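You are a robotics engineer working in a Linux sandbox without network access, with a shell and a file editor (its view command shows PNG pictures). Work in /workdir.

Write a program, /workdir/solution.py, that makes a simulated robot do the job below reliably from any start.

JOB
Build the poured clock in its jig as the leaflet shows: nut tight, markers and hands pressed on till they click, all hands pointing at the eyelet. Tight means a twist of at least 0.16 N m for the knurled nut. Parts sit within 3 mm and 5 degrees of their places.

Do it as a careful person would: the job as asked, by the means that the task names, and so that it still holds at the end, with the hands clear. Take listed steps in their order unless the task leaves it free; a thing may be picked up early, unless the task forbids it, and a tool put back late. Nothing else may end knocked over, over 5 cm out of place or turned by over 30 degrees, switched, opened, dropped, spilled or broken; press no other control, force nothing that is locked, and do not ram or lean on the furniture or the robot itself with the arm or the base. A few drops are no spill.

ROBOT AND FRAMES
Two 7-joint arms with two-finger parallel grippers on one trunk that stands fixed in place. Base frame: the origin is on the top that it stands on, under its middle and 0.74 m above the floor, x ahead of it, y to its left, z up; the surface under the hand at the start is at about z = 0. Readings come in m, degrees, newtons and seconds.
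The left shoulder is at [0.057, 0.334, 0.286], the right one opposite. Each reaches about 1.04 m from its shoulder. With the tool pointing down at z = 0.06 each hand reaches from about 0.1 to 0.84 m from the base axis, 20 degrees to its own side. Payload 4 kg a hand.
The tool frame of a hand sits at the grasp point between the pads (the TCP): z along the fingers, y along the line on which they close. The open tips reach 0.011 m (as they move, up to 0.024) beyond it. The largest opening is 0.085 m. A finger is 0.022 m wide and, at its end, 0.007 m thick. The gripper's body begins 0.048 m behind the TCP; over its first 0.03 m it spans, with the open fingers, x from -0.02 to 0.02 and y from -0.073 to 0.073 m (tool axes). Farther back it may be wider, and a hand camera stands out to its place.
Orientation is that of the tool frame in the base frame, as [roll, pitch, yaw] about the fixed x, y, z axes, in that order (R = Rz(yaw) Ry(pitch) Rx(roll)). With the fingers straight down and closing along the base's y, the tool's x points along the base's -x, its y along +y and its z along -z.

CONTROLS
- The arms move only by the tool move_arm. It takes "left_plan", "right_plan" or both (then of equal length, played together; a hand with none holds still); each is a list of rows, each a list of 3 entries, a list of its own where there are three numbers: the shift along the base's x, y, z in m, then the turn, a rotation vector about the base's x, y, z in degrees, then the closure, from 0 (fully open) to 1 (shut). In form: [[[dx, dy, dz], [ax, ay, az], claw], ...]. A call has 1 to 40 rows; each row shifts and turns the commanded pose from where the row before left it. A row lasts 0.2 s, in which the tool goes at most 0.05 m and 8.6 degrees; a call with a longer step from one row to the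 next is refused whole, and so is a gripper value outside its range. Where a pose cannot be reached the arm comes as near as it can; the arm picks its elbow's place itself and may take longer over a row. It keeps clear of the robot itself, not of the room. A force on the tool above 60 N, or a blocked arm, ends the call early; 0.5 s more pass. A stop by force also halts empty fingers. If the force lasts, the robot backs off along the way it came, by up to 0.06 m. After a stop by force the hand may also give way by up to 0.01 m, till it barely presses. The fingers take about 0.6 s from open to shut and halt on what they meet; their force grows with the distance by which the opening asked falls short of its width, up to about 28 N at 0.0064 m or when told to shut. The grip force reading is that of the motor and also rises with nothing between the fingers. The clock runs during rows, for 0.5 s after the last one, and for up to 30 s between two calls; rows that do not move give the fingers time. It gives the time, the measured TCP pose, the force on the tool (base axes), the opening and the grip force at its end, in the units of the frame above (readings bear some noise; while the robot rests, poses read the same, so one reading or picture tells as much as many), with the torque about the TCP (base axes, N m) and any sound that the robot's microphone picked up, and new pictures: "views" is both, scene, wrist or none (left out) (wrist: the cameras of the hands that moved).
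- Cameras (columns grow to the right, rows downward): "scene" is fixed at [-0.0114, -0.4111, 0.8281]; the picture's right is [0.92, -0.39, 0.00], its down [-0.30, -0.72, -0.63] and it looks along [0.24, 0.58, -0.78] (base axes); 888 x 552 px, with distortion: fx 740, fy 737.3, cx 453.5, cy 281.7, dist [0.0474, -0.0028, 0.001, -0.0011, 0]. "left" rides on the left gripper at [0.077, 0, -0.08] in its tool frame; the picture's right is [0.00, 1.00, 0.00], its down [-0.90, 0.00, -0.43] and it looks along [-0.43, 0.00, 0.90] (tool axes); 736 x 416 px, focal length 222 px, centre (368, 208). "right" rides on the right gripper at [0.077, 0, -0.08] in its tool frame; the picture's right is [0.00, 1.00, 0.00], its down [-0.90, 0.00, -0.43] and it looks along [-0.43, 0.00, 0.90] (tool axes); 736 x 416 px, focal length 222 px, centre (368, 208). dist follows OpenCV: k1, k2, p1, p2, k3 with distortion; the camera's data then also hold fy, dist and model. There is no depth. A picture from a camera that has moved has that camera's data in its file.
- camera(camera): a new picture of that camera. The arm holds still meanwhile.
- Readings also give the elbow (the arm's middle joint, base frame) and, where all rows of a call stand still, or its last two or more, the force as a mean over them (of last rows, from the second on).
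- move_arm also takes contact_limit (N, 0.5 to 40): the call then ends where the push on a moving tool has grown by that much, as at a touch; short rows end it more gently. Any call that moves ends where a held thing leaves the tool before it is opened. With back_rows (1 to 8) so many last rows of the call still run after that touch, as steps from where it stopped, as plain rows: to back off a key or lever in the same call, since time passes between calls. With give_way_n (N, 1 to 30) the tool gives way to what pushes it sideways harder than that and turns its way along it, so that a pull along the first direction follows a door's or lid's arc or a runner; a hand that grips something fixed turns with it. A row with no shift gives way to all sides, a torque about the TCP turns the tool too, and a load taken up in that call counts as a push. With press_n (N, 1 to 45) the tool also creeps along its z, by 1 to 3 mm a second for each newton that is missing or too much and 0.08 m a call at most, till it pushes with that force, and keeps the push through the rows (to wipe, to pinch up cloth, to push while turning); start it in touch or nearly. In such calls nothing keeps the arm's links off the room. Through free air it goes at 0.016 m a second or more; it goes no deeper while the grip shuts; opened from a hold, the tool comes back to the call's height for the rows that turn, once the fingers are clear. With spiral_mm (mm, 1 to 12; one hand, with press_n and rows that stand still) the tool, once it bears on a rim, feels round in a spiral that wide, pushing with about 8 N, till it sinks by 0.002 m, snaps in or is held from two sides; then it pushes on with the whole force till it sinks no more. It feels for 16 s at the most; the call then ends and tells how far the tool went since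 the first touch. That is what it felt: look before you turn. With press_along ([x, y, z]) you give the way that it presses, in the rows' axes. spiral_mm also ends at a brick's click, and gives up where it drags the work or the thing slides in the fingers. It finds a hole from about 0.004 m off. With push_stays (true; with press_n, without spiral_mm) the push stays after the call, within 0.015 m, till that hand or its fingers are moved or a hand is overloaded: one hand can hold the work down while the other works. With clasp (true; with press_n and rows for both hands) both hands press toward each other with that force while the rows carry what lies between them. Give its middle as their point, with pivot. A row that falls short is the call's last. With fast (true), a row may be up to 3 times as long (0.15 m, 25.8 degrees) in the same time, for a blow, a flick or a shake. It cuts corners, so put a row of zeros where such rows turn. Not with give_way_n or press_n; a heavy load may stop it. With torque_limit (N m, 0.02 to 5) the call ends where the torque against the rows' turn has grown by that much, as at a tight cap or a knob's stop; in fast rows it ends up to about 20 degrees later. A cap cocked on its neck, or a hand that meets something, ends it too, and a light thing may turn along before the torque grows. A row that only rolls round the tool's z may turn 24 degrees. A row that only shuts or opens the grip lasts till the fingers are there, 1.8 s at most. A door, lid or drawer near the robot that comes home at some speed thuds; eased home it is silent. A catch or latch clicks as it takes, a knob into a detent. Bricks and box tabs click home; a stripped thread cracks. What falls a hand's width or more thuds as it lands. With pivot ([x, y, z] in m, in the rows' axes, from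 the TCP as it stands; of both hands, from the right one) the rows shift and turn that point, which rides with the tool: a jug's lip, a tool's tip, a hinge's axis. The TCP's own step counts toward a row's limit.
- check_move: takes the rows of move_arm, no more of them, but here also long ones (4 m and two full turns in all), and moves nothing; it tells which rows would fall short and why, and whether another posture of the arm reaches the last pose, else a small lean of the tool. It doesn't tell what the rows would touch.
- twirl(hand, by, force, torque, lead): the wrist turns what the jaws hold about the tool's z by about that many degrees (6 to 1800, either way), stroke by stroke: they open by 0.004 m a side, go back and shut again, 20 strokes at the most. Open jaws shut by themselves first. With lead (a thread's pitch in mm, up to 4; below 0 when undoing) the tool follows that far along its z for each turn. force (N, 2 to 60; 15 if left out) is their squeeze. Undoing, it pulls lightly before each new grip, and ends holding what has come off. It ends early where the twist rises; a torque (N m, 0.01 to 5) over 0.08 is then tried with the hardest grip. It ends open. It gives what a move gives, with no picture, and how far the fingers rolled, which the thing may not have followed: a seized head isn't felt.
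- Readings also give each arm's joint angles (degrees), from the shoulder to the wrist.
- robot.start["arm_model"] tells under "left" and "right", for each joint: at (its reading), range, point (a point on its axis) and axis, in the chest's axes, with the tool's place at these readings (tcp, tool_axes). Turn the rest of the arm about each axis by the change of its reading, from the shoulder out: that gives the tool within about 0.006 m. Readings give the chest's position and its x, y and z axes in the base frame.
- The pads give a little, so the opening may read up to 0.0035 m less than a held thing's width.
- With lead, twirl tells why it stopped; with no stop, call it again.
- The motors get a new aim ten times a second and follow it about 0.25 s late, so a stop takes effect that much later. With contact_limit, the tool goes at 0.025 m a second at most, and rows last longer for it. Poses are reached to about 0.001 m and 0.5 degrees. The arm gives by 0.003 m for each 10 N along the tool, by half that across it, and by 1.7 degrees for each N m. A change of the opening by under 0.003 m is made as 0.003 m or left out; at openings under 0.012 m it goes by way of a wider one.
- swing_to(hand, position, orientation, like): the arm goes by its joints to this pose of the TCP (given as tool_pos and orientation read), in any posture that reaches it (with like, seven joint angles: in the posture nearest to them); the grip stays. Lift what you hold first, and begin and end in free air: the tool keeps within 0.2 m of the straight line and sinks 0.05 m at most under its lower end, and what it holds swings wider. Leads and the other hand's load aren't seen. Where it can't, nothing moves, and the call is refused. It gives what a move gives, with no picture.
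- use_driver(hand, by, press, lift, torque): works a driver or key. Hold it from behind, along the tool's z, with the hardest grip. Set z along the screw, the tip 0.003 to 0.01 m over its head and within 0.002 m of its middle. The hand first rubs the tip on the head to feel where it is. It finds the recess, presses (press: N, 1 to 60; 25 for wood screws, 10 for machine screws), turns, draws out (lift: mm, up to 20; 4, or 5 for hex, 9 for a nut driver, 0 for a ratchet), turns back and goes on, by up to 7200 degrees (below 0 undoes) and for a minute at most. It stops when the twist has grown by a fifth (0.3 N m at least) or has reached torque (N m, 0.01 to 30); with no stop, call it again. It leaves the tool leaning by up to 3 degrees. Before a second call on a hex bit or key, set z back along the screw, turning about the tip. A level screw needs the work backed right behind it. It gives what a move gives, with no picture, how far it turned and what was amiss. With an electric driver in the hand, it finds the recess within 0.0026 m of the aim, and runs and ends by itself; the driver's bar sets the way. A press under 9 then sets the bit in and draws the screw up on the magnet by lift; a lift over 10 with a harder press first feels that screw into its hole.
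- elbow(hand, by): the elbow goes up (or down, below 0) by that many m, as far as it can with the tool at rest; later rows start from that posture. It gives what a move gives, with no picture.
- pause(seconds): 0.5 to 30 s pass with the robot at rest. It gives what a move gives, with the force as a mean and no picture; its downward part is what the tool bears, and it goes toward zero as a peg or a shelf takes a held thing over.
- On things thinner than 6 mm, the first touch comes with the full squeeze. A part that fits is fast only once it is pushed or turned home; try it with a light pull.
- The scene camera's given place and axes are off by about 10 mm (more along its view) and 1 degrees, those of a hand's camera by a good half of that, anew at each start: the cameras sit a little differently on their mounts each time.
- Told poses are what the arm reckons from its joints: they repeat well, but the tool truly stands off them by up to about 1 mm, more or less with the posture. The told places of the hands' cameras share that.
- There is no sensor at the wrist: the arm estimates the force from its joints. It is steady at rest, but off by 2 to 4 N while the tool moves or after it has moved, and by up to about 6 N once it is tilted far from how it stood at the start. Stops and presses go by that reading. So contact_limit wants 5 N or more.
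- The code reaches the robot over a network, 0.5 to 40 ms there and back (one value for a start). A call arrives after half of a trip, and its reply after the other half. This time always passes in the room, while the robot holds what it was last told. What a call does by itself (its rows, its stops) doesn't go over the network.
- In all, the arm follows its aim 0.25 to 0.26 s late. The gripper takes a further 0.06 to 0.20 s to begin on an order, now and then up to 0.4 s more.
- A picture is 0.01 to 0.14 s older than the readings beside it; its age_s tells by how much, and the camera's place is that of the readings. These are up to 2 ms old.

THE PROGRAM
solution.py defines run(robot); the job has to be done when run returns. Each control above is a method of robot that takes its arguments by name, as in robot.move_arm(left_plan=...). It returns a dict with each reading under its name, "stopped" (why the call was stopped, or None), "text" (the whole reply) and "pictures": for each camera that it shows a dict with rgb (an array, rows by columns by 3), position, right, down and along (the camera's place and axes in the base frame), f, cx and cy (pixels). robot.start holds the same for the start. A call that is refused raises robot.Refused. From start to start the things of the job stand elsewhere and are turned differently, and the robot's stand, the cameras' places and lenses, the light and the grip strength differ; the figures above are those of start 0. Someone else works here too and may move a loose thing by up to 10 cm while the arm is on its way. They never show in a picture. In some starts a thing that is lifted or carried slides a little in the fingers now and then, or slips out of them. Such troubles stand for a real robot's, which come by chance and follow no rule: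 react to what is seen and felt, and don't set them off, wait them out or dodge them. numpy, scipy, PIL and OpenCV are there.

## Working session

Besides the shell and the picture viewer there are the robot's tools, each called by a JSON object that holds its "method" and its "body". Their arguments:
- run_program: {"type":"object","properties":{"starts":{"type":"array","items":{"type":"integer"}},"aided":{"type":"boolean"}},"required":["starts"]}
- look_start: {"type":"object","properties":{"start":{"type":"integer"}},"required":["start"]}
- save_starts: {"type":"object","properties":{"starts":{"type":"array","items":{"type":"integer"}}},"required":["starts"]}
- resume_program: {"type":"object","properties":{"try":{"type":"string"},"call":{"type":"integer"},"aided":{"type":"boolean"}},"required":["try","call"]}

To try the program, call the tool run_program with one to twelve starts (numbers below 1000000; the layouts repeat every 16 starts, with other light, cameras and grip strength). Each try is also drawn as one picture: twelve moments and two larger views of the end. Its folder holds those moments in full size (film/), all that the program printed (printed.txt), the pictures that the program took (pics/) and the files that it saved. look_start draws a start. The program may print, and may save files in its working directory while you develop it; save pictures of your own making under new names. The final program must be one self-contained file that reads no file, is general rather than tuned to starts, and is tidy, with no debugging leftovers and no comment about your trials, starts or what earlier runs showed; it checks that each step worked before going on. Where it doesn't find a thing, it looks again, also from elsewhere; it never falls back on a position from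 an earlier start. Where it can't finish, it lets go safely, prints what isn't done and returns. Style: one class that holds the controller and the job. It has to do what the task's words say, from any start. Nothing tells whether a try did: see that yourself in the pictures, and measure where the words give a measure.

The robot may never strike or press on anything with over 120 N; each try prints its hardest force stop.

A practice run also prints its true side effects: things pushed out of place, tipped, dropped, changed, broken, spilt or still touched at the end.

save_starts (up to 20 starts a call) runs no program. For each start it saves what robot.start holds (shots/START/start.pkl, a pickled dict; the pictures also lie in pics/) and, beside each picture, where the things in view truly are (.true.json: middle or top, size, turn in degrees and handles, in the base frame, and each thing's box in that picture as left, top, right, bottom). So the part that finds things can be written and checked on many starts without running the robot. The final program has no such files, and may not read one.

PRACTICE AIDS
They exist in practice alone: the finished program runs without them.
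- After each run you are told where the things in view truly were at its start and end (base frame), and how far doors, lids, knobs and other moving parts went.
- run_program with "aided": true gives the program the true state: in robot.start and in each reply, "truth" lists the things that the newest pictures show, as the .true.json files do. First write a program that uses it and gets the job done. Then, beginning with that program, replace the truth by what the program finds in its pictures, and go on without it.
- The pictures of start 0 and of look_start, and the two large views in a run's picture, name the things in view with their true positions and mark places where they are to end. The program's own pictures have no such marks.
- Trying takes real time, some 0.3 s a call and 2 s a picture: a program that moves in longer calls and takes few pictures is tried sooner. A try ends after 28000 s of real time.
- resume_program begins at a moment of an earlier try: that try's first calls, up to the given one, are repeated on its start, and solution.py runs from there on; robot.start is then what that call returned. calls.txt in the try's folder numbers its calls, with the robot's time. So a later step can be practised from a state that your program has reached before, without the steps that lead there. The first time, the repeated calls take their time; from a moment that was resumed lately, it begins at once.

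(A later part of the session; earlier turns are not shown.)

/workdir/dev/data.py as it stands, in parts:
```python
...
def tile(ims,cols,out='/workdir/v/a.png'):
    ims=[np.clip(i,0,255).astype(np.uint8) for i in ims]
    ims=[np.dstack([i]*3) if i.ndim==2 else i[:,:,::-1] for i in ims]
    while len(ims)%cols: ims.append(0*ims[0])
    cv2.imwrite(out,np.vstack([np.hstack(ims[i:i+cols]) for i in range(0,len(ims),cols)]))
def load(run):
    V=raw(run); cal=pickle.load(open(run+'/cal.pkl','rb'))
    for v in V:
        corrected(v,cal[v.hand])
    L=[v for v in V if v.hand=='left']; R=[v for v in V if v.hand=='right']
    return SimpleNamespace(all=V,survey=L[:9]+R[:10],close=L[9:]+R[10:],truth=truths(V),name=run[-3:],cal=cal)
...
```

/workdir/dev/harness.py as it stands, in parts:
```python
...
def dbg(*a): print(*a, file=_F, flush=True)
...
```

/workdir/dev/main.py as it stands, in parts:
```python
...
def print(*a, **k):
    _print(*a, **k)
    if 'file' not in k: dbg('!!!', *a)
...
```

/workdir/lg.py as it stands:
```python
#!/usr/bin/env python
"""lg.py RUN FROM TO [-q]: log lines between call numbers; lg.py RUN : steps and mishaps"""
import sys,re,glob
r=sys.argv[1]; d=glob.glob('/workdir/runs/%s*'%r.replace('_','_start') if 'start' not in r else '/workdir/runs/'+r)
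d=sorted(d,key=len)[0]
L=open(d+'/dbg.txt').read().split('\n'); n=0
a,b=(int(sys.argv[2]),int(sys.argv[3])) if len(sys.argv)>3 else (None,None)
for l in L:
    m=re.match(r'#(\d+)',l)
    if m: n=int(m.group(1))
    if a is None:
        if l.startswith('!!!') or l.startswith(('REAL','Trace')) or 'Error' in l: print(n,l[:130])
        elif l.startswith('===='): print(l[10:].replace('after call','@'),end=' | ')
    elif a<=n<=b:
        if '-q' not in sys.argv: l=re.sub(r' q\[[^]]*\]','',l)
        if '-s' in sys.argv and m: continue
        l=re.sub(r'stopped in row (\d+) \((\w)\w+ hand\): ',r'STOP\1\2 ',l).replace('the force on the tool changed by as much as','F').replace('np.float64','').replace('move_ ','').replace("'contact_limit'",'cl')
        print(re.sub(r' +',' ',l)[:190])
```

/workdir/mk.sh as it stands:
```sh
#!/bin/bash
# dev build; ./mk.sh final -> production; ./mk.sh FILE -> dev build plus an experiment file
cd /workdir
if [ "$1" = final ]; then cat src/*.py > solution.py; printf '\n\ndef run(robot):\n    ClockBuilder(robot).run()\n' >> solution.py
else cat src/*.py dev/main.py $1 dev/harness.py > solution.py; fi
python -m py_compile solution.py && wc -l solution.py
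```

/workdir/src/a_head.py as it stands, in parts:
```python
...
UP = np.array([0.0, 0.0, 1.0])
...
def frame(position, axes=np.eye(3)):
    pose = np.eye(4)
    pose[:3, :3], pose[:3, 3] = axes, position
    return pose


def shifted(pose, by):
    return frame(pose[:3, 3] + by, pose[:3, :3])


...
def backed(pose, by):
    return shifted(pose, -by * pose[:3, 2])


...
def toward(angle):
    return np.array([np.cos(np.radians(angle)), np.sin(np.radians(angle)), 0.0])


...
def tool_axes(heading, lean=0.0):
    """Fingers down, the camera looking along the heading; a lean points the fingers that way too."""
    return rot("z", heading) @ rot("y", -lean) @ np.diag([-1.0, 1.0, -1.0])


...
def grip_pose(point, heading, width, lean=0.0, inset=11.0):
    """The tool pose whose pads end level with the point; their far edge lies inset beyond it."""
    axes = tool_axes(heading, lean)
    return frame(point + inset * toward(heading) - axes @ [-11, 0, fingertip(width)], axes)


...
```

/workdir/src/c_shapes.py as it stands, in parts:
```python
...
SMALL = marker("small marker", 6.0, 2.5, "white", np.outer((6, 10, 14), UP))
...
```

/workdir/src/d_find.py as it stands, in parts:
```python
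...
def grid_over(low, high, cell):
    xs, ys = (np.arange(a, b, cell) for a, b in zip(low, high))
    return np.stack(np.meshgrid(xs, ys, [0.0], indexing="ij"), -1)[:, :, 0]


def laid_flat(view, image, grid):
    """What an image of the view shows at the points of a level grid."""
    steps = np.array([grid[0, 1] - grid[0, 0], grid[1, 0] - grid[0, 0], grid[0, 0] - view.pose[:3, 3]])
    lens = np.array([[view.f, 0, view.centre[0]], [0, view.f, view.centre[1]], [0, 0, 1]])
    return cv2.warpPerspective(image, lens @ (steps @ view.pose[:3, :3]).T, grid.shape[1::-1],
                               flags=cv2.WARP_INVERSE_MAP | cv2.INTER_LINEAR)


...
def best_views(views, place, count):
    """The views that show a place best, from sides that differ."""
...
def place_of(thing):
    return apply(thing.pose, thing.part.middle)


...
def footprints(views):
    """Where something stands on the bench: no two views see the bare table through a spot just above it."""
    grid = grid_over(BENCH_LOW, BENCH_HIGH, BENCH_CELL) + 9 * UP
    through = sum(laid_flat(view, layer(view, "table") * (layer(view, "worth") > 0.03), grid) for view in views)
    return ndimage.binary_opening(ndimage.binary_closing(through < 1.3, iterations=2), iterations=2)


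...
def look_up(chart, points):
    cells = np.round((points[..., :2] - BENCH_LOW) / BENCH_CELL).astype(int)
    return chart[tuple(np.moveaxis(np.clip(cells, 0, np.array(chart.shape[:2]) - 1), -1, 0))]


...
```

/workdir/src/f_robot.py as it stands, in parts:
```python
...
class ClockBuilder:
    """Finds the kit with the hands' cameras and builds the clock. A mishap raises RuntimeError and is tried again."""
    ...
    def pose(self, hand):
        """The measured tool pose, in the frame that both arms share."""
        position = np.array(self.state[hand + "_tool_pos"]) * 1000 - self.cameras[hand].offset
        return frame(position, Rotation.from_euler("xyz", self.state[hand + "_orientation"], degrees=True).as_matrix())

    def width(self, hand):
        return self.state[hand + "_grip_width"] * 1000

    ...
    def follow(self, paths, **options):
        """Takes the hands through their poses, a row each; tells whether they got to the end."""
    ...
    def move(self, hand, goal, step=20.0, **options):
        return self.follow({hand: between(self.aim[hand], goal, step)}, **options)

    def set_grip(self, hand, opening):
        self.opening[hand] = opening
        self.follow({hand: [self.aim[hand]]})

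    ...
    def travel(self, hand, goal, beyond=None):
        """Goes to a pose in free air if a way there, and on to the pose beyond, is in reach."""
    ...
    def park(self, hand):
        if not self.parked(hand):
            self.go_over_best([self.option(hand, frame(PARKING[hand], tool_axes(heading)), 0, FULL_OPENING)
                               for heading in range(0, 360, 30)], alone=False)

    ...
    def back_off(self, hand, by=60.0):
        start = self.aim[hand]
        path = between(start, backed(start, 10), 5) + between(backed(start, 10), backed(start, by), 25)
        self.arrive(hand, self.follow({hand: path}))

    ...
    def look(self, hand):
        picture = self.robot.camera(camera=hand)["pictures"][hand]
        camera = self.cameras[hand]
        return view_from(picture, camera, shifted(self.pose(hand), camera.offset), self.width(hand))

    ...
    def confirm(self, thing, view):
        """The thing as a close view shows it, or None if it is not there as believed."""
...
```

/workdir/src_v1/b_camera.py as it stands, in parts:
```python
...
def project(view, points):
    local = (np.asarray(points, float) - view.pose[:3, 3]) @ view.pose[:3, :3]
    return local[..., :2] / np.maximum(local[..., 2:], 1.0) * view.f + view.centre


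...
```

{"method": "run_program", "body": {"starts": [0,1,2,3,4], "aided": true}}

```text
start 0: the program ran to its end; ended at 1077 s after 865 calls; force stops 0; side effects: none; picture: runs/025_start0/film.png
truly, at the start (base frame, m): clock movement middle [0.476, 0.229, 0.027], turned 13.0 degrees; poured clock face middle [0.26, 0.285, 0.048], turned -99.0 degrees; rubber washer middle [0.43, -0.066, 0.018], turned -113.0 degrees; steel washer middle [0.409, -0.113, 0.017], turned -113.0 degrees; large hour marker middle [0.147, 0.091, 0.008], turned 172.0 degrees; small hour marker middle [0.28, -0.081, 0.016], turned -90.0 degrees; small hour marker middle [0.191, -0.129, 0.008], turned -71.0 degrees; large hour marker middle [0.182, 0.0, 0.008], turned 153.0 degrees; small hour marker middle [0.359, -0.009, 0.008], turned 158.0 degrees; small hour marker middle [0.242, -0.081, 0.016], turned -90.0 degrees; large hour marker middle [0.092, -0.01, 0.008], turned -142.0 degrees; small hour marker middle [0.318, -0.157, 0.016], turned -90.0 degrees; small hour marker middle [0.145, 0.001, 0.008], turned 3.0 degrees; large hour marker middle [0.318, -0.081, 0.016], turned -90.0 degrees; small hour marker middle [0.121, -0.09, 0.008], turned -78.0 degrees; knurled nut middle [0.388, -0.161, 0.02], turned -113.0 degrees
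truly, at the end (base frame, m): clock movement middle [0.315, 0.1, 0.055], turned 0.0 degrees; poured clock face middle [0.315, 0.1, 0.05], turned -89.0 degrees; steel washer middle [0.315, 0.1, 0.054], turned -111.0 degrees; large hour marker middle [0.316, 0.026, 0.055], turned 152.0 degrees; small hour marker middle [0.352, 0.036, 0.055], turned -109.0 degrees; small hour marker middle [0.277, 0.163, 0.055], turned -71.0 degrees; large hour marker middle [0.388, 0.101, 0.055], turned 155.0 degrees; small hour marker middle [0.379, 0.064, 0.055], turned 158.0 degrees; small hour marker middle [0.278, 0.035, 0.055], turned -70.0 degrees; large hour marker middle [0.313, 0.174, 0.055], turned -179.0 degrees; small hour marker middle [0.25, 0.136, 0.055], turned -90.0 degrees; small hour marker middle [0.251, 0.062, 0.055], turned 11.0 degrees; large hour marker middle [0.241, 0.098, 0.055], turned -90.0 degrees; small hour marker middle [0.351, 0.164, 0.055], turned -76.0 degrees; small hour marker middle [0.378, 0.138, 0.055], turned -27.0 degrees; knurled nut middle [0.315, 0.1, 0.058], turned -130.0 degrees
Trying again: the fingers missed the small marker.
Trying again: the small marker does not go on.
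Trying again: the small marker does not go on.
Trying again: the small marker left the fingers.
The clock is built.

start 1: the program ran to its end; ended at 971 s after 802 calls; force stops 0; side effects: none; picture: runs/025_start1/film.png
truly, at the start (base frame, m): clock movement middle [0.407, 0.206, 0.027], turned 92.0 degrees; poured clock face middle [0.244, 0.195, 0.048], turned -71.0 degrees; rubber washer middle [0.411, -0.21, 0.018], turned -62.0 degrees; steel washer middle [0.435, -0.256, 0.017], turned -62.0 degrees; large hour marker middle [0.164, -0.228, 0.008], turned 53.0 degrees; small hour marker middle [0.18, -0.031, 0.008], turned 12.0 degrees; small hour marker middle [0.318, -0.269, 0.016], turned -90.0 degrees; large hour marker middle [0.017, -0.168, 0.008], turned -137.0 degrees; small hour marker middle [0.467, -0.103, 0.008], turned 142.0 degrees; small hour marker middle [0.142, -0.144, 0.008], turned -131.0 degrees; large hour marker middle [0.28, -0.269, 0.016], turned -90.0 degrees; small hour marker middle [0.304, -0.336, 0.008], turned 15.0 degrees; small hour marker middle [0.191, -0.147, 0.008], turned -128.0 degrees; large hour marker middle [0.189, -0.084, 0.008], turned 138.0 degrees; small hour marker middle [0.242, -0.269, 0.016], turned -90.0 degrees; small hour marker middle [0.092, -0.186, 0.008], turned 157.0 degrees
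truly, at the end (base frame, m): clock movement middle [0.315, -0.05, 0.055], turned 180.0 degrees; poured clock face middle [0.315, -0.05, 0.05], turned -90.0 degrees; steel washer middle [0.316, -0.051, 0.054], turned -122.0 degrees; large hour marker middle [0.241, -0.051, 0.055], turned 52.0 degrees; small hour marker middle [0.38, -0.087, 0.055], turned 12.0 degrees; small hour marker middle [0.278, 0.013, 0.055], turned -89.0 degrees; large hour marker middle [0.315, 0.024, 0.055], turned 162.0 degrees; small hour marker middle [0.252, -0.088, 0.055], turned 142.0 degrees; small hour marker middle [0.251, -0.014, 0.055], turned -131.0 degrees; large hour marker middle [0.316, -0.124, 0.055], turned -70.0 degrees; small hour marker middle [0.353, -0.114, 0.055], turned -25.0 degrees; small hour marker middle [0.279, -0.115, 0.055], turned -128.0 degrees; large hour marker middle [0.389, -0.05, 0.055], turned 117.0 degrees; small hour marker middle [0.352, 0.014, 0.055], turned -70.0 degrees; small hour marker middle [0.379, -0.013, 0.055], turned 157.0 degrees; knurled nut middle [0.315, -0.05, 0.058], turned -19.0 degrees
Trying again: the fingers missed the large marker.
Trying again: the fingers missed the large marker.
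Trying again: the small marker does not go on.
The clock is built.

start 2: the program ran to its end; ended at 425 s after 289 calls; force stops 0; side effects: none; picture: runs/025_start2/film.png
truly, at the start (base frame, m): clock movement middle [0.474, 0.228, 0.027], turned 110.0 degrees; poured clock face middle [0.278, 0.18, 0.048], turned -108.0 degrees; rubber washer middle [0.447, -0.119, 0.018], turned -67.0 degrees; steel washer middle [0.468, -0.167, 0.017], turned -67.0 degrees; large hour marker middle [0.176, -0.075, 0.008], turned 35.0 degrees; small hour marker middle [0.309, -0.101, 0.008], turned -50.0 degrees; small hour marker middle [0.317, -0.182, 0.016], turned -12.0 degrees; large hour marker middle [0.12, -0.209, 0.008], turned -168.0 degrees; small hour marker middle [0.373, -0.104, 0.008], turned -59.0 degrees; small hour marker middle [0.161, -0.119, 0.008], turned 95.0 degrees; large hour marker middle [0.28, -0.219, 0.016], turned -90.0 degrees; small hour marker middle [0.374, -0.198, 0.008], turned 5.0 degrees; small hour marker middle [0.28, -0.143, 0.016], turned -90.0 degrees; large hour marker middle [0.362, -0.152, 0.008], turned -85.0 degrees; small hour marker middle [0.242, -0.219, 0.016], turned -90.0 degrees; small hour marker middle [0.28, -0.257, 0.016], turned -90.0 degrees
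truly, at the end (base frame, m): clock movement middle [0.474, 0.228, 0.027], turned 110.0 degrees; poured clock face middle [0.278, 0.18, 0.048], turned -108.0 degrees; rubber washer middle [0.447, -0.119, 0.018], turned -67.0 degrees; steel washer middle [0.468, -0.167, 0.017], turned -67.0 degrees; large hour marker middle [0.176, -0.075, 0.008], turned 35.0 degrees; small hour marker middle [0.531, -0.049, 0.008], turned 81.0 degrees; small hour marker middle [0.317, -0.182, 0.016], turned -12.0 degrees; large hour marker middle [0.12, -0.209, 0.008], turned -168.0 degrees; small hour marker middle [0.373, -0.104, 0.008], turned -59.0 degrees; small hour marker middle [0.161, -0.119, 0.008], turned 95.0 degrees; large hour marker middle [0.28, -0.219, 0.016], turned -90.0 degrees; small hour marker middle [0.374, -0.198, 0.008], turned 5.0 degrees; small hour marker middle [0.28, -0.143, 0.016], turned -90.0 degrees; large hour marker middle [0.362, -0.152, 0.008], turned -85.0 degrees; small hour marker middle [0.242, -0.219, 0.016], turned -90.0 degrees; small hour marker middle [0.28, -0.257, 0.016], turned -90.0 degrees
Trying again: the small marker left the fingers.
Trying again: the fingers missed the small marker.
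Trying again: the small marker left the fingers.
Trying again: a small marker is not where it was seen.
Gave up: the fingers missed the small marker. Not done: standing the markers up, movement, rubber washer, face, steel washer, nut, marker 12, marker 3, marker 6, marker 9, marker 1, marker 2, marker 4, marker 5, marker 7, marker 8, marker 10, marker 11, hour hand, minute hand, second hand.

start 3: the program ran to its end; ended at 188 s after 133 calls; force stops 0; side effects: none; picture: runs/025_start3/film.png
truly, at the start (base frame, m): clock movement middle [0.445, 0.237, 0.027], turned -35.0 degrees; poured clock face middle [0.232, 0.176, 0.048], turned -63.0 degrees; rubber washer middle [0.468, -0.167, 0.018], turned -88.0 degrees; steel washer middle [0.469, -0.219, 0.017], turned -88.0 degrees; large hour marker middle [0.161, -0.116, 0.008], turned 178.0 degrees; small hour marker middle [0.28, -0.231, 0.016], turned -90.0 degrees; small hour marker middle [0.473, -0.098, 0.008], turned 170.0 degrees; large hour marker middle [0.133, -0.296, 0.008], turned 93.0 degrees; small hour marker middle [0.375, -0.195, 0.008], turned -123.0 degrees; small hour marker middle [0.162, -0.156, 0.008], turned -151.0 degrees; large hour marker middle [0.28, -0.269, 0.016], turned -90.0 degrees; small hour marker middle [0.277, -0.365, 0.006], turned 180.0 degrees; small hour marker middle [0.124, -0.132, 0.008], turned -101.0 degrees; large hour marker middle [0.318, -0.231, 0.016], turned -90.0 degrees; small hour marker middle [0.242, -0.269, 0.016], turned -90.0 degrees; small hour marker middle [0.367, -0.277, 0.008], turned 87.0 degrees
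truly, at the end (base frame, m): clock movement middle [0.445, 0.237, 0.027], turned -35.0 degrees; poured clock face middle [0.232, 0.176, 0.048], turned -63.0 degrees; rubber washer middle [0.468, -0.167, 0.018], turned -88.0 degrees; steel washer middle [0.469, -0.219, 0.017], turned -88.0 degrees; large hour marker middle [0.161, -0.116, 0.008], turned 178.0 degrees; small hour marker middle [0.28, -0.231, 0.016], turned -90.0 degrees; small hour marker middle [0.473, -0.098, 0.008], turned 170.0 degrees; large hour marker middle [0.133, -0.296, 0.008], turned 93.0 degrees; small hour marker middle [0.375, -0.195, 0.008], turned -123.0 degrees; small hour marker middle [0.162, -0.156, 0.008], turned -151.0 degrees; large hour marker middle [0.28, -0.269, 0.016], turned -90.0 degrees; small hour marker middle [0.277, -0.365, 0.006], turned 180.0 degrees; small hour marker middle [0.124, -0.132, 0.008], turned -101.0 degrees; large hour marker middle [0.318, -0.231, 0.016], turned -90.0 degrees; small hour marker middle [0.242, -0.269, 0.016], turned -90.0 degrees; small hour marker middle [0.367, -0.277, 0.008], turned 87.0 degrees
Trying again: the fingers met something beside the small marker.
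Trying again: the fingers met something beside the small marker.
Trying again: the fingers met something beside the small marker.
Trying again: the fingers met something beside the small marker.
Gave up: a place is out of reach. Not done: standing the markers up, movement, rubber washer, face, steel washer, nut, marker 12, marker 3, marker 6, marker 9, marker 1, marker 2, marker 4, marker 5, marker 7, marker 8, marker 10, marker 11, hour hand, minute hand, second hand.

start 4: the program ran to its end; ended at 299 s after 219 calls; force stops 0; side effects: none; picture: runs/025_start4/film.png
truly, at the start (base frame, m): clock movement middle [0.362, 0.389, 0.027], turned -57.0 degrees; poured clock face middle [0.33, 0.231, 0.048], turned -84.0 degrees; rubber washer middle [0.475, -0.075, 0.018], turned -94.0 degrees; steel washer middle [0.471, -0.127, 0.017], turned -94.0 degrees; large hour marker middle [0.149, 0.032, 0.008], turned 49.0 degrees; small hour marker middle [0.088, 0.009, 0.008], turned -97.0 degrees; small hour marker middle [0.323, -0.168, 0.016], turned -91.0 degrees; large hour marker middle [0.285, -0.205, 0.016], turned -10.0 degrees; small hour marker middle [0.325, -0.092, 0.016], turned -91.0 degrees; small hour marker middle [0.085, -0.049, 0.008], turned 19.0 degrees; large hour marker middle [0.135, -0.098, 0.008], turned 171.0 degrees; small hour marker middle [0.323, -0.206, 0.016], turned -91.0 degrees; small hour marker middle [0.283, -0.042, 0.008], turned -109.0 degrees; large hour marker middle [0.324, -0.13, 0.016], turned -91.0 degrees; small hour marker middle [0.182, -0.054, 0.008], turned 60.0 degrees; small hour marker middle [0.182, -0.165, 0.008], turned -128.0 degrees
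truly, at the end (base frame, m): clock movement middle [0.315, 0.05, 0.055], turned 0.0 degrees; poured clock face middle [0.315, 0.051, 0.05], turned -90.0 degrees; steel washer middle [0.473, -0.11, 0.009], turned -90.0 degrees; large hour marker middle [0.149, 0.032, 0.008], turned 49.0 degrees; small hour marker middle [0.088, 0.009, 0.008], turned -97.0 degrees; small hour marker middle [0.323, -0.168, 0.016], turned -91.0 degrees; large hour marker middle [0.285, -0.205, 0.016], turned -10.0 degrees; small hour marker middle [0.325, -0.092, 0.016], turned -91.0 degrees; small hour marker middle [0.085, -0.049, 0.008], turned 19.0 degrees; large hour marker middle [0.135, -0.098, 0.008], turned 171.0 degrees; small hour marker middle [0.323, -0.206, 0.016], turned -91.0 degrees; small hour marker middle [0.187, 0.161, 0.006], turned 92.0 degrees; large hour marker middle [0.324, -0.13, 0.016], turned -91.0 degrees; small hour marker middle [0.182, -0.054, 0.008], turned 60.0 degrees; small hour marker middle [0.182, -0.165, 0.008], turned -128.0 degrees; knurled nut middle [0.464, -0.185, 0.02], turned -94.0 degrees
Trying again: the fingers missed the steel washer.
Trying again: the fingers missed the steel washer.
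Trying again: the fingers missed the steel washer.
Trying again: the fingers missed the steel washer.
Gave up: the fingers met something beside the steel washer. Not done: steel washer, nut, marker 12, marker 3, marker 6, marker 9, marker 1, marker 2, marker 4, marker 5, marker 7, marker 8, marker 10, marker 11, hour hand, minute hand, second hand.
```

```bash
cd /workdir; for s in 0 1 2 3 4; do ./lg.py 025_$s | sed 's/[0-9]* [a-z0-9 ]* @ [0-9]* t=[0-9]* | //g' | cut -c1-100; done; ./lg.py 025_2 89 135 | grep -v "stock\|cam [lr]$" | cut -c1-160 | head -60
```

```text
494 !!! Trying again: the fingers missed the small marker.
604 !!! Trying again: the small marker does not go on.
665 !!! Trying again: the small marker does not go on.
750 !!! Trying again: the small marker left the fingers.
863 !!! The clock is built.
865 REAL 1213 s, cpu 127 s, 127 pics
372 !!! Trying again: the fingers missed the large marker.
395 !!! Trying again: the fingers missed the large marker.
696 !!! Trying again: the small marker does not go on.
800 !!! The clock is built.
802 REAL 1147 s, cpu 97 s, 109 pics
98 !!! Trying again: the small marker left the fingers.
118 !!! Trying again: the fingers missed the small marker.
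128 !!! Trying again: the small marker left the fingers.
278 !!! Trying again: a small marker is not where it was seen.
286 !!! Gave up: the fingers missed the small marker. Not done: standing the markers up, movement, r
289 REAL 461 s, cpu 99 s, 82 pics
94 !!! Trying again: the fingers met something beside the small marker.
104 !!! Trying again: the fingers met something beside the small marker.
114 !!! Trying again: the fingers met something beside the small marker.
124 !!! Trying again: the fingers met something beside the small marker.
131 !!! Gave up: a place is out of reach. Not done: standing the markers up, movement, rubber washer
133 REAL 253 s, cpu 54 s, 31 pics
170 !!! Trying again: the fingers missed the steel washer.
194 !!! Trying again: the fingers missed the steel washer.
202 !!! Trying again: the fingers missed the steel washer.
211 !!! Trying again: the fingers missed the steel washer.
217 !!! Gave up: the fingers met something beside the steel washer. Not done: steel washer, nut, mar
219 REAL 344 s, cpu 50 s, 50 pics
 * ident jig [314.9 0.6 1. ] ax[0. 0. 1.] yaw-0.0 q0.89 tilt 0.0
 * ident face [278.1 179. 45. ] ax[-0. -0. 1.] yaw-17.9 q0.68 tilt 0.0
 * jig jig [315.1 -0.4 0. ] ax[ 0. -0. 1.] yaw-0.1 q0.80 leaflet 543 {'left': (array([-0.2, 1. , 1. ]), array([4.8, 2.9, 1.9])), 'right': (array([0., 0., 1.]), 
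==== step 1 standing the markers up after call 89 t=108
#91 t141 l [ 308.6 -100.6 96.5] [-180 0 -105] w14.0 F[-1.8 0.6 -0.9] 
 * over left pass [ 309.3 -101.8 35.9] h75 lean0 cost0.5
 * confirm small marker [ 309.3 -101.8 5. ] ax[-0. -0. -1.] yaw179.8 q0.68 -> (array([-0.5, 0.2, 0. ]), (0.71)) TRUE [ 309. -101. 8.] tilt180 yaw-50.0
#93 t142 l [308.3 -99.9 58.6] [ 180 0 -105] w14.0 F[-0.7 0.5 -1.3] 
#94 t144 l [308.7 -99.9 36.5] [ 180 0 -105] w14.0 F[-0.6 0.9 -0.8] {cl: 6} 
#95 t145 l [308.7 -99.9 36.3] [ 180 0 -105] w4.4 F[-0.6 0.9 -0.7] 
#96 t147 l [ 308.5 -100. 96.4] [ 180 0 -105] w4.4 F[-3.1 0.4 -3. ] 
#98 t150 l [402.8 140.3 193.1] [-176 -79 -96] w0.0 F[-0.6 0.8 -0.7] ['heard: thud', 'STOP12l the held thing left the tool; the commanded pose is now the measure
!!! Trying again: the small marker left the fingers.
#99 t151 l [404.1 189.7 202.1] [-176 -79 -96] w0.0 F[ 0.2 -0.3 -1.3] 
#101 t154 l [402.9 139.2 141.3] [ 180 0 -149] w85.2 F[-2.3 0.4 -1.6] 
 * over left [403. 139.3 140. ] h31 lean0 cost0.3
#104 t157 l [403.4 139.3 141.5] [180 0 -69] w85.2 F[-2.9 0.5 -0.8] 
 * over left [403. 139.3 140. ] h-249 lean0 cost0.1
#107 t160 l [403.4 140. 140.8] [-180 0 11] w85.2 F[-1.3 0.6 -1.1] 
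 * over left [403. 139.3 140. ] h-169 lean0 cost0.3
#110 t163 l [402.9 139.3 140.6] [180 0 91] w85.2 F[-1.6 0.5 -1.4] 
 * over left [403. 139.3 140. ] h-89 lean0 cost0.7
 * seek small marker [411.3 63.1 5. ] ax[-0. -0. -1.] yaw179.7 q0.78 TRUE [411. 64. 8.] tilt180 yaw-50.0
#113 t173 l [411.7 63.7 97.3] [-180 0 0] w14.4 F[-1.1 0.4 -0.3] 
 * over left pass [411.3 63.1 35.9] h-180 lean0 cost1.5
 * confirm small marker [411.3 63.1 5. ] ax[-0. -0. -1.] yaw179.7 q0.78 -> (array([ 0. , -0.1, 0. ]), (0.72)) TRUE [411. 64. 8.] tilt180 yaw-50.0
#115 t174 l [410.8 64.1 59.1] [-180 0 0] w14.4 F[-1. -0.2 -2. ] 
#116 t176 l [410.8 64. 37. ] [-180 0 0] w14.4 F[-0.5 -0.2 -1.6] {cl: 6} 
#117 t177 l [411.2 63.6 39. ] [-180 0 0] w0.0 F[-1.4 -0.2 2.2] 
#118 t178 l [412.3 63.1 39.7] [-180 0 0] w14.0 F[-1.4 1.6 4.6] 
!!! Trying again: the fingers missed the small marker.
#119 t179 l [411.1 64. 87.2] [-180 0 0] w14.0 F[-1. 1.5 -0.9] 
#121 t182 l [410.5 64.7 95. ] [-180 0 0] w14.0 F[-1.4 1.1 -2. ] 
 * over left pass [411.4 63. 35.9] h-180 lean0 cost4.2
 * confirm small marker [411.4 63. 5. ] ax[-0. -0. -1.] yaw179.8 q0.78 -> (array([ 1. , -0.6, 0. ]), (0.71)) TRUE [412. 63. 8.] tilt180 yaw-66.0
#123 t183 l [411.7 64. 58.5] [-180 0 0] w14.0 F[-1.3 0.9 -0.8] 
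#124 t185 l [410.9 63.9 35.6] [-180 0 0] w14.0 F[-1.1 0.5 -0.1] {cl: 6} 
#125 t186 l [412.2 63.4 36.1] [180 0 0] w4.8 F[-0.8 -0.1 0.8] 
#126 t187 l [411.9 63.8 96.5] [-180 0 0] w4.4 F[-1.2 0.8 -1.7] 
#128 t192 l [398.7 168.8 199.8] [-105 -90 -164] w0.0 F[0.1 1.5 0.6] ['heard: thud', 'STOP18l the held thing left the tool; the commanded pose is now the measure
!!! Trying again: the small marker left the fingers.
#129 t193 l [398.6 219.1 199.7] [-117 -90 -153] w0.0 F[ 0.1 0.2 -0.2] 
#131 t199 l [398.4 169.1 142.3] [180 0 94] w85.2 F[-1.2 -0.2 -1.7] 
 * over left [398.9 167.8 140. ] h-86 lean0 cost0.7
#134 t201 l [398.5 169. 141.1] [-180 0 14] w85.2 F[-1.1 0.5 0. ] 
 * over left [398.9 167.8 140. ] h-166 lean0 cost0.3
```

```bash
cd /workdir && cat > dev/x2.py <<'E'
def tidy(self):
    thing = [t for t in self.loose if t.part is SMALL and t.pose[2, 2] < -0.9][0]
    hand = 'left'; self.park('right')
    self.opening[hand] = 85
    p = place_of(thing) * [1, 1, 0]
    # close side picture
    cam = frame(p + [0, 0, 10], tool_axes(100, -35))
    self.travel(hand, shifted(frame(p + [0, 0, 50], tool_axes(100, -30)), -25 * toward(100))); v = self.look(hand)
    im = cv2.resize(np.clip(v.rgb, 0, 255).astype(np.uint8), None, fx=6, fy=6, interpolation=cv2.INTER_CUBIC)
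    c = (project(v, p + 7 * UP) * 6).astype(int); cv2.imwrite('side.png', im[max(0, c[1] - 200):c[1] + 200, c[0] - 200:c[0] + 200, ::-1])
    self.opening[hand] = 14
    g = grip_pose(p, 75, 5)
    self.travel(hand, shifted(g, 70 * UP)); s = self.confirm(thing, self.look(hand)); p = place_of(s) * [1, 1, 0]; g = grip_pose(p, 75, 5)
    def rep(tag): dbg('  * exp', tag, 'tipz %.1f' % (self.pose(hand)[2, 3] - g[2, 3]), 'w%.1f' % self.width(hand), np.array(self.state[hand + '_ft_force']))
    self.move(hand, shifted(g, 25 * UP)); self.set_grip(hand, 0); self.move(hand, shifted(g, 10 * UP), 1, contact_limit=5); rep('top')
    self.move(hand, shifted(g, 25 * UP)); self.set_grip(hand, 8.5); rep('open'); self.move(hand, shifted(g, 5 * UP), 1, contact_limit=5); rep('shoulder')
    self.move(hand, backed(self.aim[hand], 0.8)); rep('backed'); self.set_grip(hand, 0); rep('closed'); self.follow({hand: [self.aim[hand]] * 5}); rep('wait')
    for z in (8.0, 10.5, 11.5, 12.5, 13.5):
        self.set_grip(hand, 20); self.move(hand, shifted(g, 25 * UP)); self.move(hand, shifted(g, z * UP), 3); rep('at %.1f' % z)
        self.set_grip(hand, 0); rep('  closed'); self.follow({hand: [self.aim[hand]] * 5}); rep('  wait')
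    self.set_grip(hand, 20); self.back_off(hand); self.look(hand)
ClockBuilder.tidy_markers = tidy
E
echo "025_start2 1" > dev/resume.txt; echo 1 > dev/last.txt; ./mk.sh dev/x2.py
```

```text
1520 solution.py
```

{"method": "resume_program", "body": {"try": "025_start2", "call": 89, "aided": true}}

```text
start 2: the program ran to its end; ended at 166 s after 45 calls; force stops 0; side effects: none; picture: runs/026_start2/film.png
truly, at the start (base frame, m): clock movement middle [0.474, 0.228, 0.027], turned 110.0 degrees; poured clock face middle [0.278, 0.18, 0.048], turned -108.0 degrees; rubber washer middle [0.447, -0.119, 0.018], turned -67.0 degrees; steel washer middle [0.468, -0.167, 0.017], turned -67.0 degrees; large hour marker middle [0.176, -0.075, 0.008], turned 35.0 degrees; small hour marker middle [0.309, -0.101, 0.008], turned -50.0 degrees; small hour marker middle [0.317, -0.182, 0.016], turned -12.0 degrees; large hour marker middle [0.12, -0.209, 0.008], turned -168.0 degrees; small hour marker middle [0.373, -0.104, 0.008], turned -59.0 degrees; small hour marker middle [0.161, -0.119, 0.008], turned 95.0 degrees; large hour marker middle [0.28, -0.219, 0.016], turned -90.0 degrees; small hour marker middle [0.374, -0.198, 0.008], turned 5.0 degrees; small hour marker middle [0.28, -0.143, 0.016], turned -90.0 degrees; large hour marker middle [0.362, -0.152, 0.008], turned -85.0 degrees; small hour marker middle [0.242, -0.219, 0.016], turned -90.0 degrees; small hour marker middle [0.28, -0.257, 0.016], turned -90.0 degrees
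truly, at the end (base frame, m): clock movement middle [0.474, 0.228, 0.027], turned 110.0 degrees; poured clock face middle [0.278, 0.18, 0.048], turned -108.0 degrees; rubber washer middle [0.447, -0.119, 0.018], turned -67.0 degrees; steel washer middle [0.468, -0.167, 0.017], turned -67.0 degrees; large hour marker middle [0.176, -0.075, 0.008], turned 35.0 degrees; small hour marker middle [0.307, -0.101, 0.008], turned -51.0 degrees; small hour marker middle [0.317, -0.182, 0.016], turned -12.0 degrees; large hour marker middle [0.12, -0.209, 0.008], turned -168.0 degrees; small hour marker middle [0.373, -0.104, 0.008], turned -59.0 degrees; small hour marker middle [0.161, -0.119, 0.008], turned 95.0 degrees; large hour marker middle [0.28, -0.219, 0.016], turned -90.0 degrees; small hour marker middle [0.374, -0.198, 0.008], turned 5.0 degrees; small hour marker middle [0.28, -0.143, 0.016], turned -90.0 degrees; large hour marker middle [0.362, -0.152, 0.008], turned -85.0 degrees; small hour marker middle [0.242, -0.219, 0.016], turned -90.0 degrees; small hour marker middle [0.28, -0.257, 0.016], turned -90.0 degrees
The clock is built.
```

```bash
cd /workdir && grep "exp\|!!!\|Error" runs/026_start2/dbg.txt; ./lg.py 025_3 85 96 -q | grep -v "stock\|cam [lr]$\|ident\|jig" | cut -c1-200; ./lg.py 025_4 163 171 | cut -c1-170
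```

```text
  * exp top tipz 13.6 w0.0 [-1.1  0.6 -0.3]
  * exp open tipz 24.5 w8.0 [-0.7  0.3 -1.7]
  * exp shoulder tipz 9.1 w8.0 [-1.6  1.3  0.2]
  * exp backed tipz 9.8 w8.0 [-1.5  0.9 -1. ]
  * exp closed tipz 9.8 w4.8 [-1.5  0.9 -0.9]
  * exp wait tipz 9.8 w4.8 [-1.6  0.9 -1. ]
  * exp at 8.0 tipz 8.0 w20.0 [-0.7  0.5 -0.7]
  * exp   closed tipz 9.5 w4.8 [-1.6  0.3  2.2]
  * exp   wait tipz 9.5 w4.8 [-1.6  0.3  2.1]
  * exp at 10.5 tipz 10.0 w20.0 [-1.8  0.9 -0.5]
  * exp   closed tipz 10.2 w4.8 [-1.8  0.8 -0.2]
  * exp   wait tipz 10.2 w4.8 [-1.8  0.8 -0.1]
  * exp at 11.5 tipz 10.9 w20.0 [-1.3  0.3 -0.5]
  * exp   closed tipz 11.1 w4.4 [-1.3  0.2 -0.2]
  * exp   wait tipz 11.1 w4.4 [-1.4  0.2 -0.3]
  * exp at 12.5 tipz 12.2 w20.0 [-0.9  0.6 -0.6]
  * exp   closed tipz 13.6 w0.0 [-0.8  0.9  1.2]
  * exp   wait tipz 13.5 w0.0 [-0.8  0.9  1.2]
  * exp at 13.5 tipz 13.3 w20.0 [-2.1 -0.1 -0.9]
  * exp   closed tipz 13.7 w0.0 [-1.8 -0.2 -0.3]
  * exp   wait tipz 13.7 w0.0 [-1.8 -0.3 -0.2]
!!! The clock is built.
==== step 1 standing the markers up after call 85 t=99
#86 check left hand would fall short: row 22, 23, 25, 27, 28 (row 22: the arm would meet the other arm; short by 0.014 m and 8.0 degrees; no clear posture reaches the last pose from here; it
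#87 check left hand would fall short: row 13, 14, 15, 16, 17, 18, 19, 20, 21, 22, 23, 27, 28 (row 13: joint 6, 7 at its end (1 is at the shoulder); short by 0.005 m and 3.0 degrees; no clear
#89 t138 l [330.3 482.1 260.9] [180 0 120] w85.1 F[ 0.7 -0.6 -1.9] q[ 0 3 31 113 -2 64 -88] 
 * over left [330. 480. 260.] h-60 lean0 cost0.2
#91 t140 r [ 288.2 -353.6 88.9] [172 0 -86] w20.7 F[-2.3 -0.8 -0.3] q[ -24 22 -24 135 17 34 -100] 
 * over right move [ 279.7 -354. 27.8] h-266 lean8 cost19.1
 * confirm small marker [ 277.2 -362.2 6. ] ax[-0.1 1. -0. ] yaw-91.9 q0.66 -> (array([ 0.3, -0.7, -0. ]), (0.66)) TRUE [ 277. -365. 6.] tilt90 yaw180.0
#93 t141 r [ 283.1 -354.1 51.3] [172 0 -87] w20.7 F[-1.3 -2.8 -0.7] q[ -19 28 -18 138 22 24 -105] 
#94 t143 r [ 281.7 -353.6 38. ] [172 0 -87] w20.7 F[-0.1 -0.9 -1.5] q[ -17 30 -15 139 24 21 -107] {cl: 6} ['STOP6r F was asked; the commanded pose now l']
!!! Trying again: the fingers met something beside the small marker.
#95 t144 r [ 288.5 -354.2 87.8] [172 0 -87] w20.7 F[-2.5 -0.3 -0.4] q[ -23 22 -22 135 16 33 -100] 
#163 t239 l [331.5 479.9 260.8] [180 0 60] w85.2 F[ 0.4 -1. -0.1] 
 * over left [330. 480. 260.] h-120 lean0 cost0.0
#165 t242 r [ 470.9 -126.9 99.9] [-180 0 -4] w32.4 F[-0.3 0. 0.1] 
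 * over right mount [ 470.8 -127.1 37.9] h-184 lean0 cost0.2
#166 cam r
 * confirm steel washer [ 470.8 -127.1 16. ] ax[-0. -0. 1.] yaw-0.0 q0.70 -> (array([ 0.1, -0.5, 0. ]), (0.78)) TRUE [ 471. -127. 17.] tilt0 yaw-94.0
#167 t243 r [ 470.9 -127.2 61. ] [180 0 -4] w32.4 F[-0.1 0.7 -0.6] 
#168 t244 r [ 471.6 -127.6 39.1] [180 0 -4] w32.4 F[ 0.2 0.5 -0.4] {cl: 6} 
#169 t246 r [ 471.4 -127.6 40.6] [180 0 -4] w0.0 F[0.1 0.3 2.6] 
#170 t247 r [ 471.5 -127.6 39.2] [180 0 -4] w32.7 F[-0.2 1.1 -1. ] 
!!! Trying again: the fingers missed the steel washer.
#171 t248 r [ 471.4 -127.7 89.9] [180 0 -4] w32.7 F[-0.7 0.8 -0.5] 
```

View /workdir/runs/026_start2/side.png

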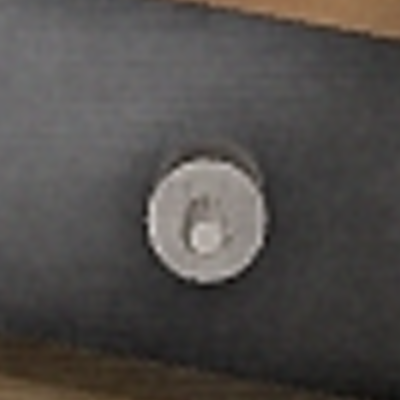

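```bash
cd /workdir
cat > dev/t1.py <<'E'
import sys;sys.path.insert(0,'dev')
from data import *
ims=[]
for run,p in (('025_start3',(277,-365)),('019_start120',(243,-305)),('019_start123',(175,-243))):
    run='/workdir/runs/'+run; D=load(run); S=[v for v in D.all if v.n<=95] if '025' in run else D.all
    p=np.array([*p,0.]); g=grid_over(p[:2]-70,p[:2]+70,0.4)
    near=best_views(S,p+8*UP,3)
    cl=footprints(S)
    m=look_up(cl,g)
    for v in near:
        im=laid_flat(v,v.rgb,g+10*UP); im[m!=ndimage.binary_erosion(m)]=(255,0,255); ims.append(im[::-1,::-1])
tile(ims,3)
E
python dev/t1.py; python - <<'E'
import re,glob,numpy as np
for r in ('025_start0','025_start1'):
    L=open('/workdir/runs/%s/dbg.txt'%r).read().split('\n')
    print([l[l.index('{'):][:170] for l in L if '* jig' in l])
    for l in L:
        if '* held' in l: h=re.sub(r' +',' ',l[9:].split(' at ')[0])
        if '* home' in l: print(h,'|',l.split()[2],re.sub(r' +',' ',l.split('axes)')[1]))
E
```

```text
["{'left': (array([ 0.7, -0.9,  0.8]), array([5. , 4.8, 1.2])), 'right': (array([0. , 0. , 1.6]), array([-6. ,  5.6, -6. ]))}"]
large marker d [0.1 0. 0. ] dyaw 0.0 q0.51 | left  [0.9 0. 2.6] base [ 0.8 0.2 -2.6]
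large marker d [ 0.6 -0. 0. ] dyaw 0.0 q0.51 | right  [0.1 0.6 0.4] base [ 0.1 0.6 -0.4]
large marker d [-0.7 -0. 0. ] dyaw 0.0 q0.54 | right  [-0. 0.5 1.2] base [ 0.2 0.5 -1.2]
large marker d [ 0.7 -0. 0. ] dyaw 0.0 q0.41 | right  [ 1. -0. 0.4] base [-1. 0.2 -0.4]
small marker d [ 0.9 -0. 0. ] dyaw 0.0 q0.32 | right  [0.7 0.4 0.1] base [ 0. 0.8 -0.1]
small marker d [ 0.1 -0. 0. ] dyaw -0.0 q0.25 | right  [-0.2 1.1 -0.3] base [1. 0.3 0.3]
small marker d [ 0.3 -0. 0. ] dyaw -0.0 q0.35 | right  [0.2 0.5 0.5] base [ 0.2 0.5 -0.5]
small marker d [0.1 0. 0. ] dyaw -0.0 q0.00 | left  [1.5 0.1 1.1] base [-0.3 -1.4 -1.1]
small marker d [-0.6 0. -0. ] dyaw -0.0 q0.52 | left  [-0.1 0.3 2.8] base [ 0.2 -0.3 -2.8]
small marker d [ 0.9 -0. 0. ] dyaw -0.0 q0.39 | left  [-0.5 0. 2.2] base [-0.5 -0.3 -2.2]
small marker d [-1.4 0. 0. ] dyaw -0.0 q0.62 | left  [ 0.7 -0.4 2. ] base [ 0.5 0.7 -2. ]
small marker d [ 1.9 -0. 0. ] dyaw -0.0 q0.00 | left  [1.3 1.3 0.8] base [-1.8 0.3 -0.8]
hour hand d [-0.6 -0. 0. ] dyaw -0.8 q0.55 | left  [0.3 0.6 2.1] base [-0.3 0.6 -2.1]
minute hand d [ 0.2 -0. -0. ] dyaw -0.3 q0.59 | left  [0.5 0.6 1.2] base [-0.5 0.6 -1.2]
second hand d [-0.3 -0. -0. ] dyaw -0.9 q0.56 | left  [0.9 0.5 0.8] base [-0.9 0.5 -0.8]
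["{'left': (array([-0.7, -1.2, -0.5]), array([ 1.8, -2.8, 12.7])), 'right': (array([0. , 0. , 1.5]), array([ 6. ,  0.6, 18.6]))}"]
large marker d [-0.5 0. -0. ] dyaw 0.0 q0.43 | right  [ 0.2 -0.2 0.9] base [ 0.2 0.3 -0.9]
large marker d [ 1.3 -0. 0. ] dyaw 0.0 q0.37 | left  [ 0.8 -0.6 -0.9] base [-0.5 -0.8 0.9]
large marker d [-0.5 -0. -0. ] dyaw -0.0 q0.37 | left  [ 0.2 -0.6 0.1] base [-0.1 -0.6 -0.1]
large marker d [-0.9 -0. 0. ] dyaw -0.0 q0.53 | left  [0.1 0.5 0.5] base [ 0.5 -0.2 -0.5]
small marker d [-0.1 -0. 0. ] dyaw 0.0 q0.45 | left  [-0.1 -0. 0.5] base [-0.1 -0. -0.5]
small marker d [-0. 0. 0.] dyaw -0.0 q0.40 | left  [0.5 0.1 0. ] base [ 0.5 0.1 -0. ]
small marker d [0.6 0. 0. ] dyaw -0.0 q0.34 | left  [ 0.1 -0.2 0.3] base [ 0. 0.2 -0.3]
small marker d [-0.1 0. 0. ] dyaw 0.0 q0.25 | left  [-0.2 0.7 0.1] base [-0.1 -0.7 -0.1]
small marker d [ 0.3 0. -0. ] dyaw 0.0 q0.25 | left  [-0.2 0.3 0. ] base [-0.2 -0.4 -0. ]
small marker d [ 0.8 0. -0. ] dyaw -0.0 q0.14 | left  [-0.2 -0. -0.3] base [-0.2 -0. 0.3]
small marker d [ 0.4 -0. 0. ] dyaw 0.0 q0.49 | left  [2.8 1.2 0.5] base [-3. 0.2 -0.5]
small marker d [-4.5 -0. 0. ] dyaw 0.0 q0.04 | left  [ 0.9 0.2 -0.3] base [-0.9 -0.3 0.3]
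hour hand d [ 0.1 -0. 0. ] dyaw -0.9 q0.48 | left  [ 0.4 -0.1 0.6] base [-0.4 -0.2 -0.6]
minute hand d [ 0.5 -0. -0. ] dyaw 0.0 q0.60 | left  [ 1.6 -0.1 -0.4] base [-1.6 -0.2 0.4]
second hand d [ 0.2 -0. -0. ] dyaw -0.3 q0.42 | left  [ 0.4 0.1 -0.6] base [-0.4 0.1 0.6]
```

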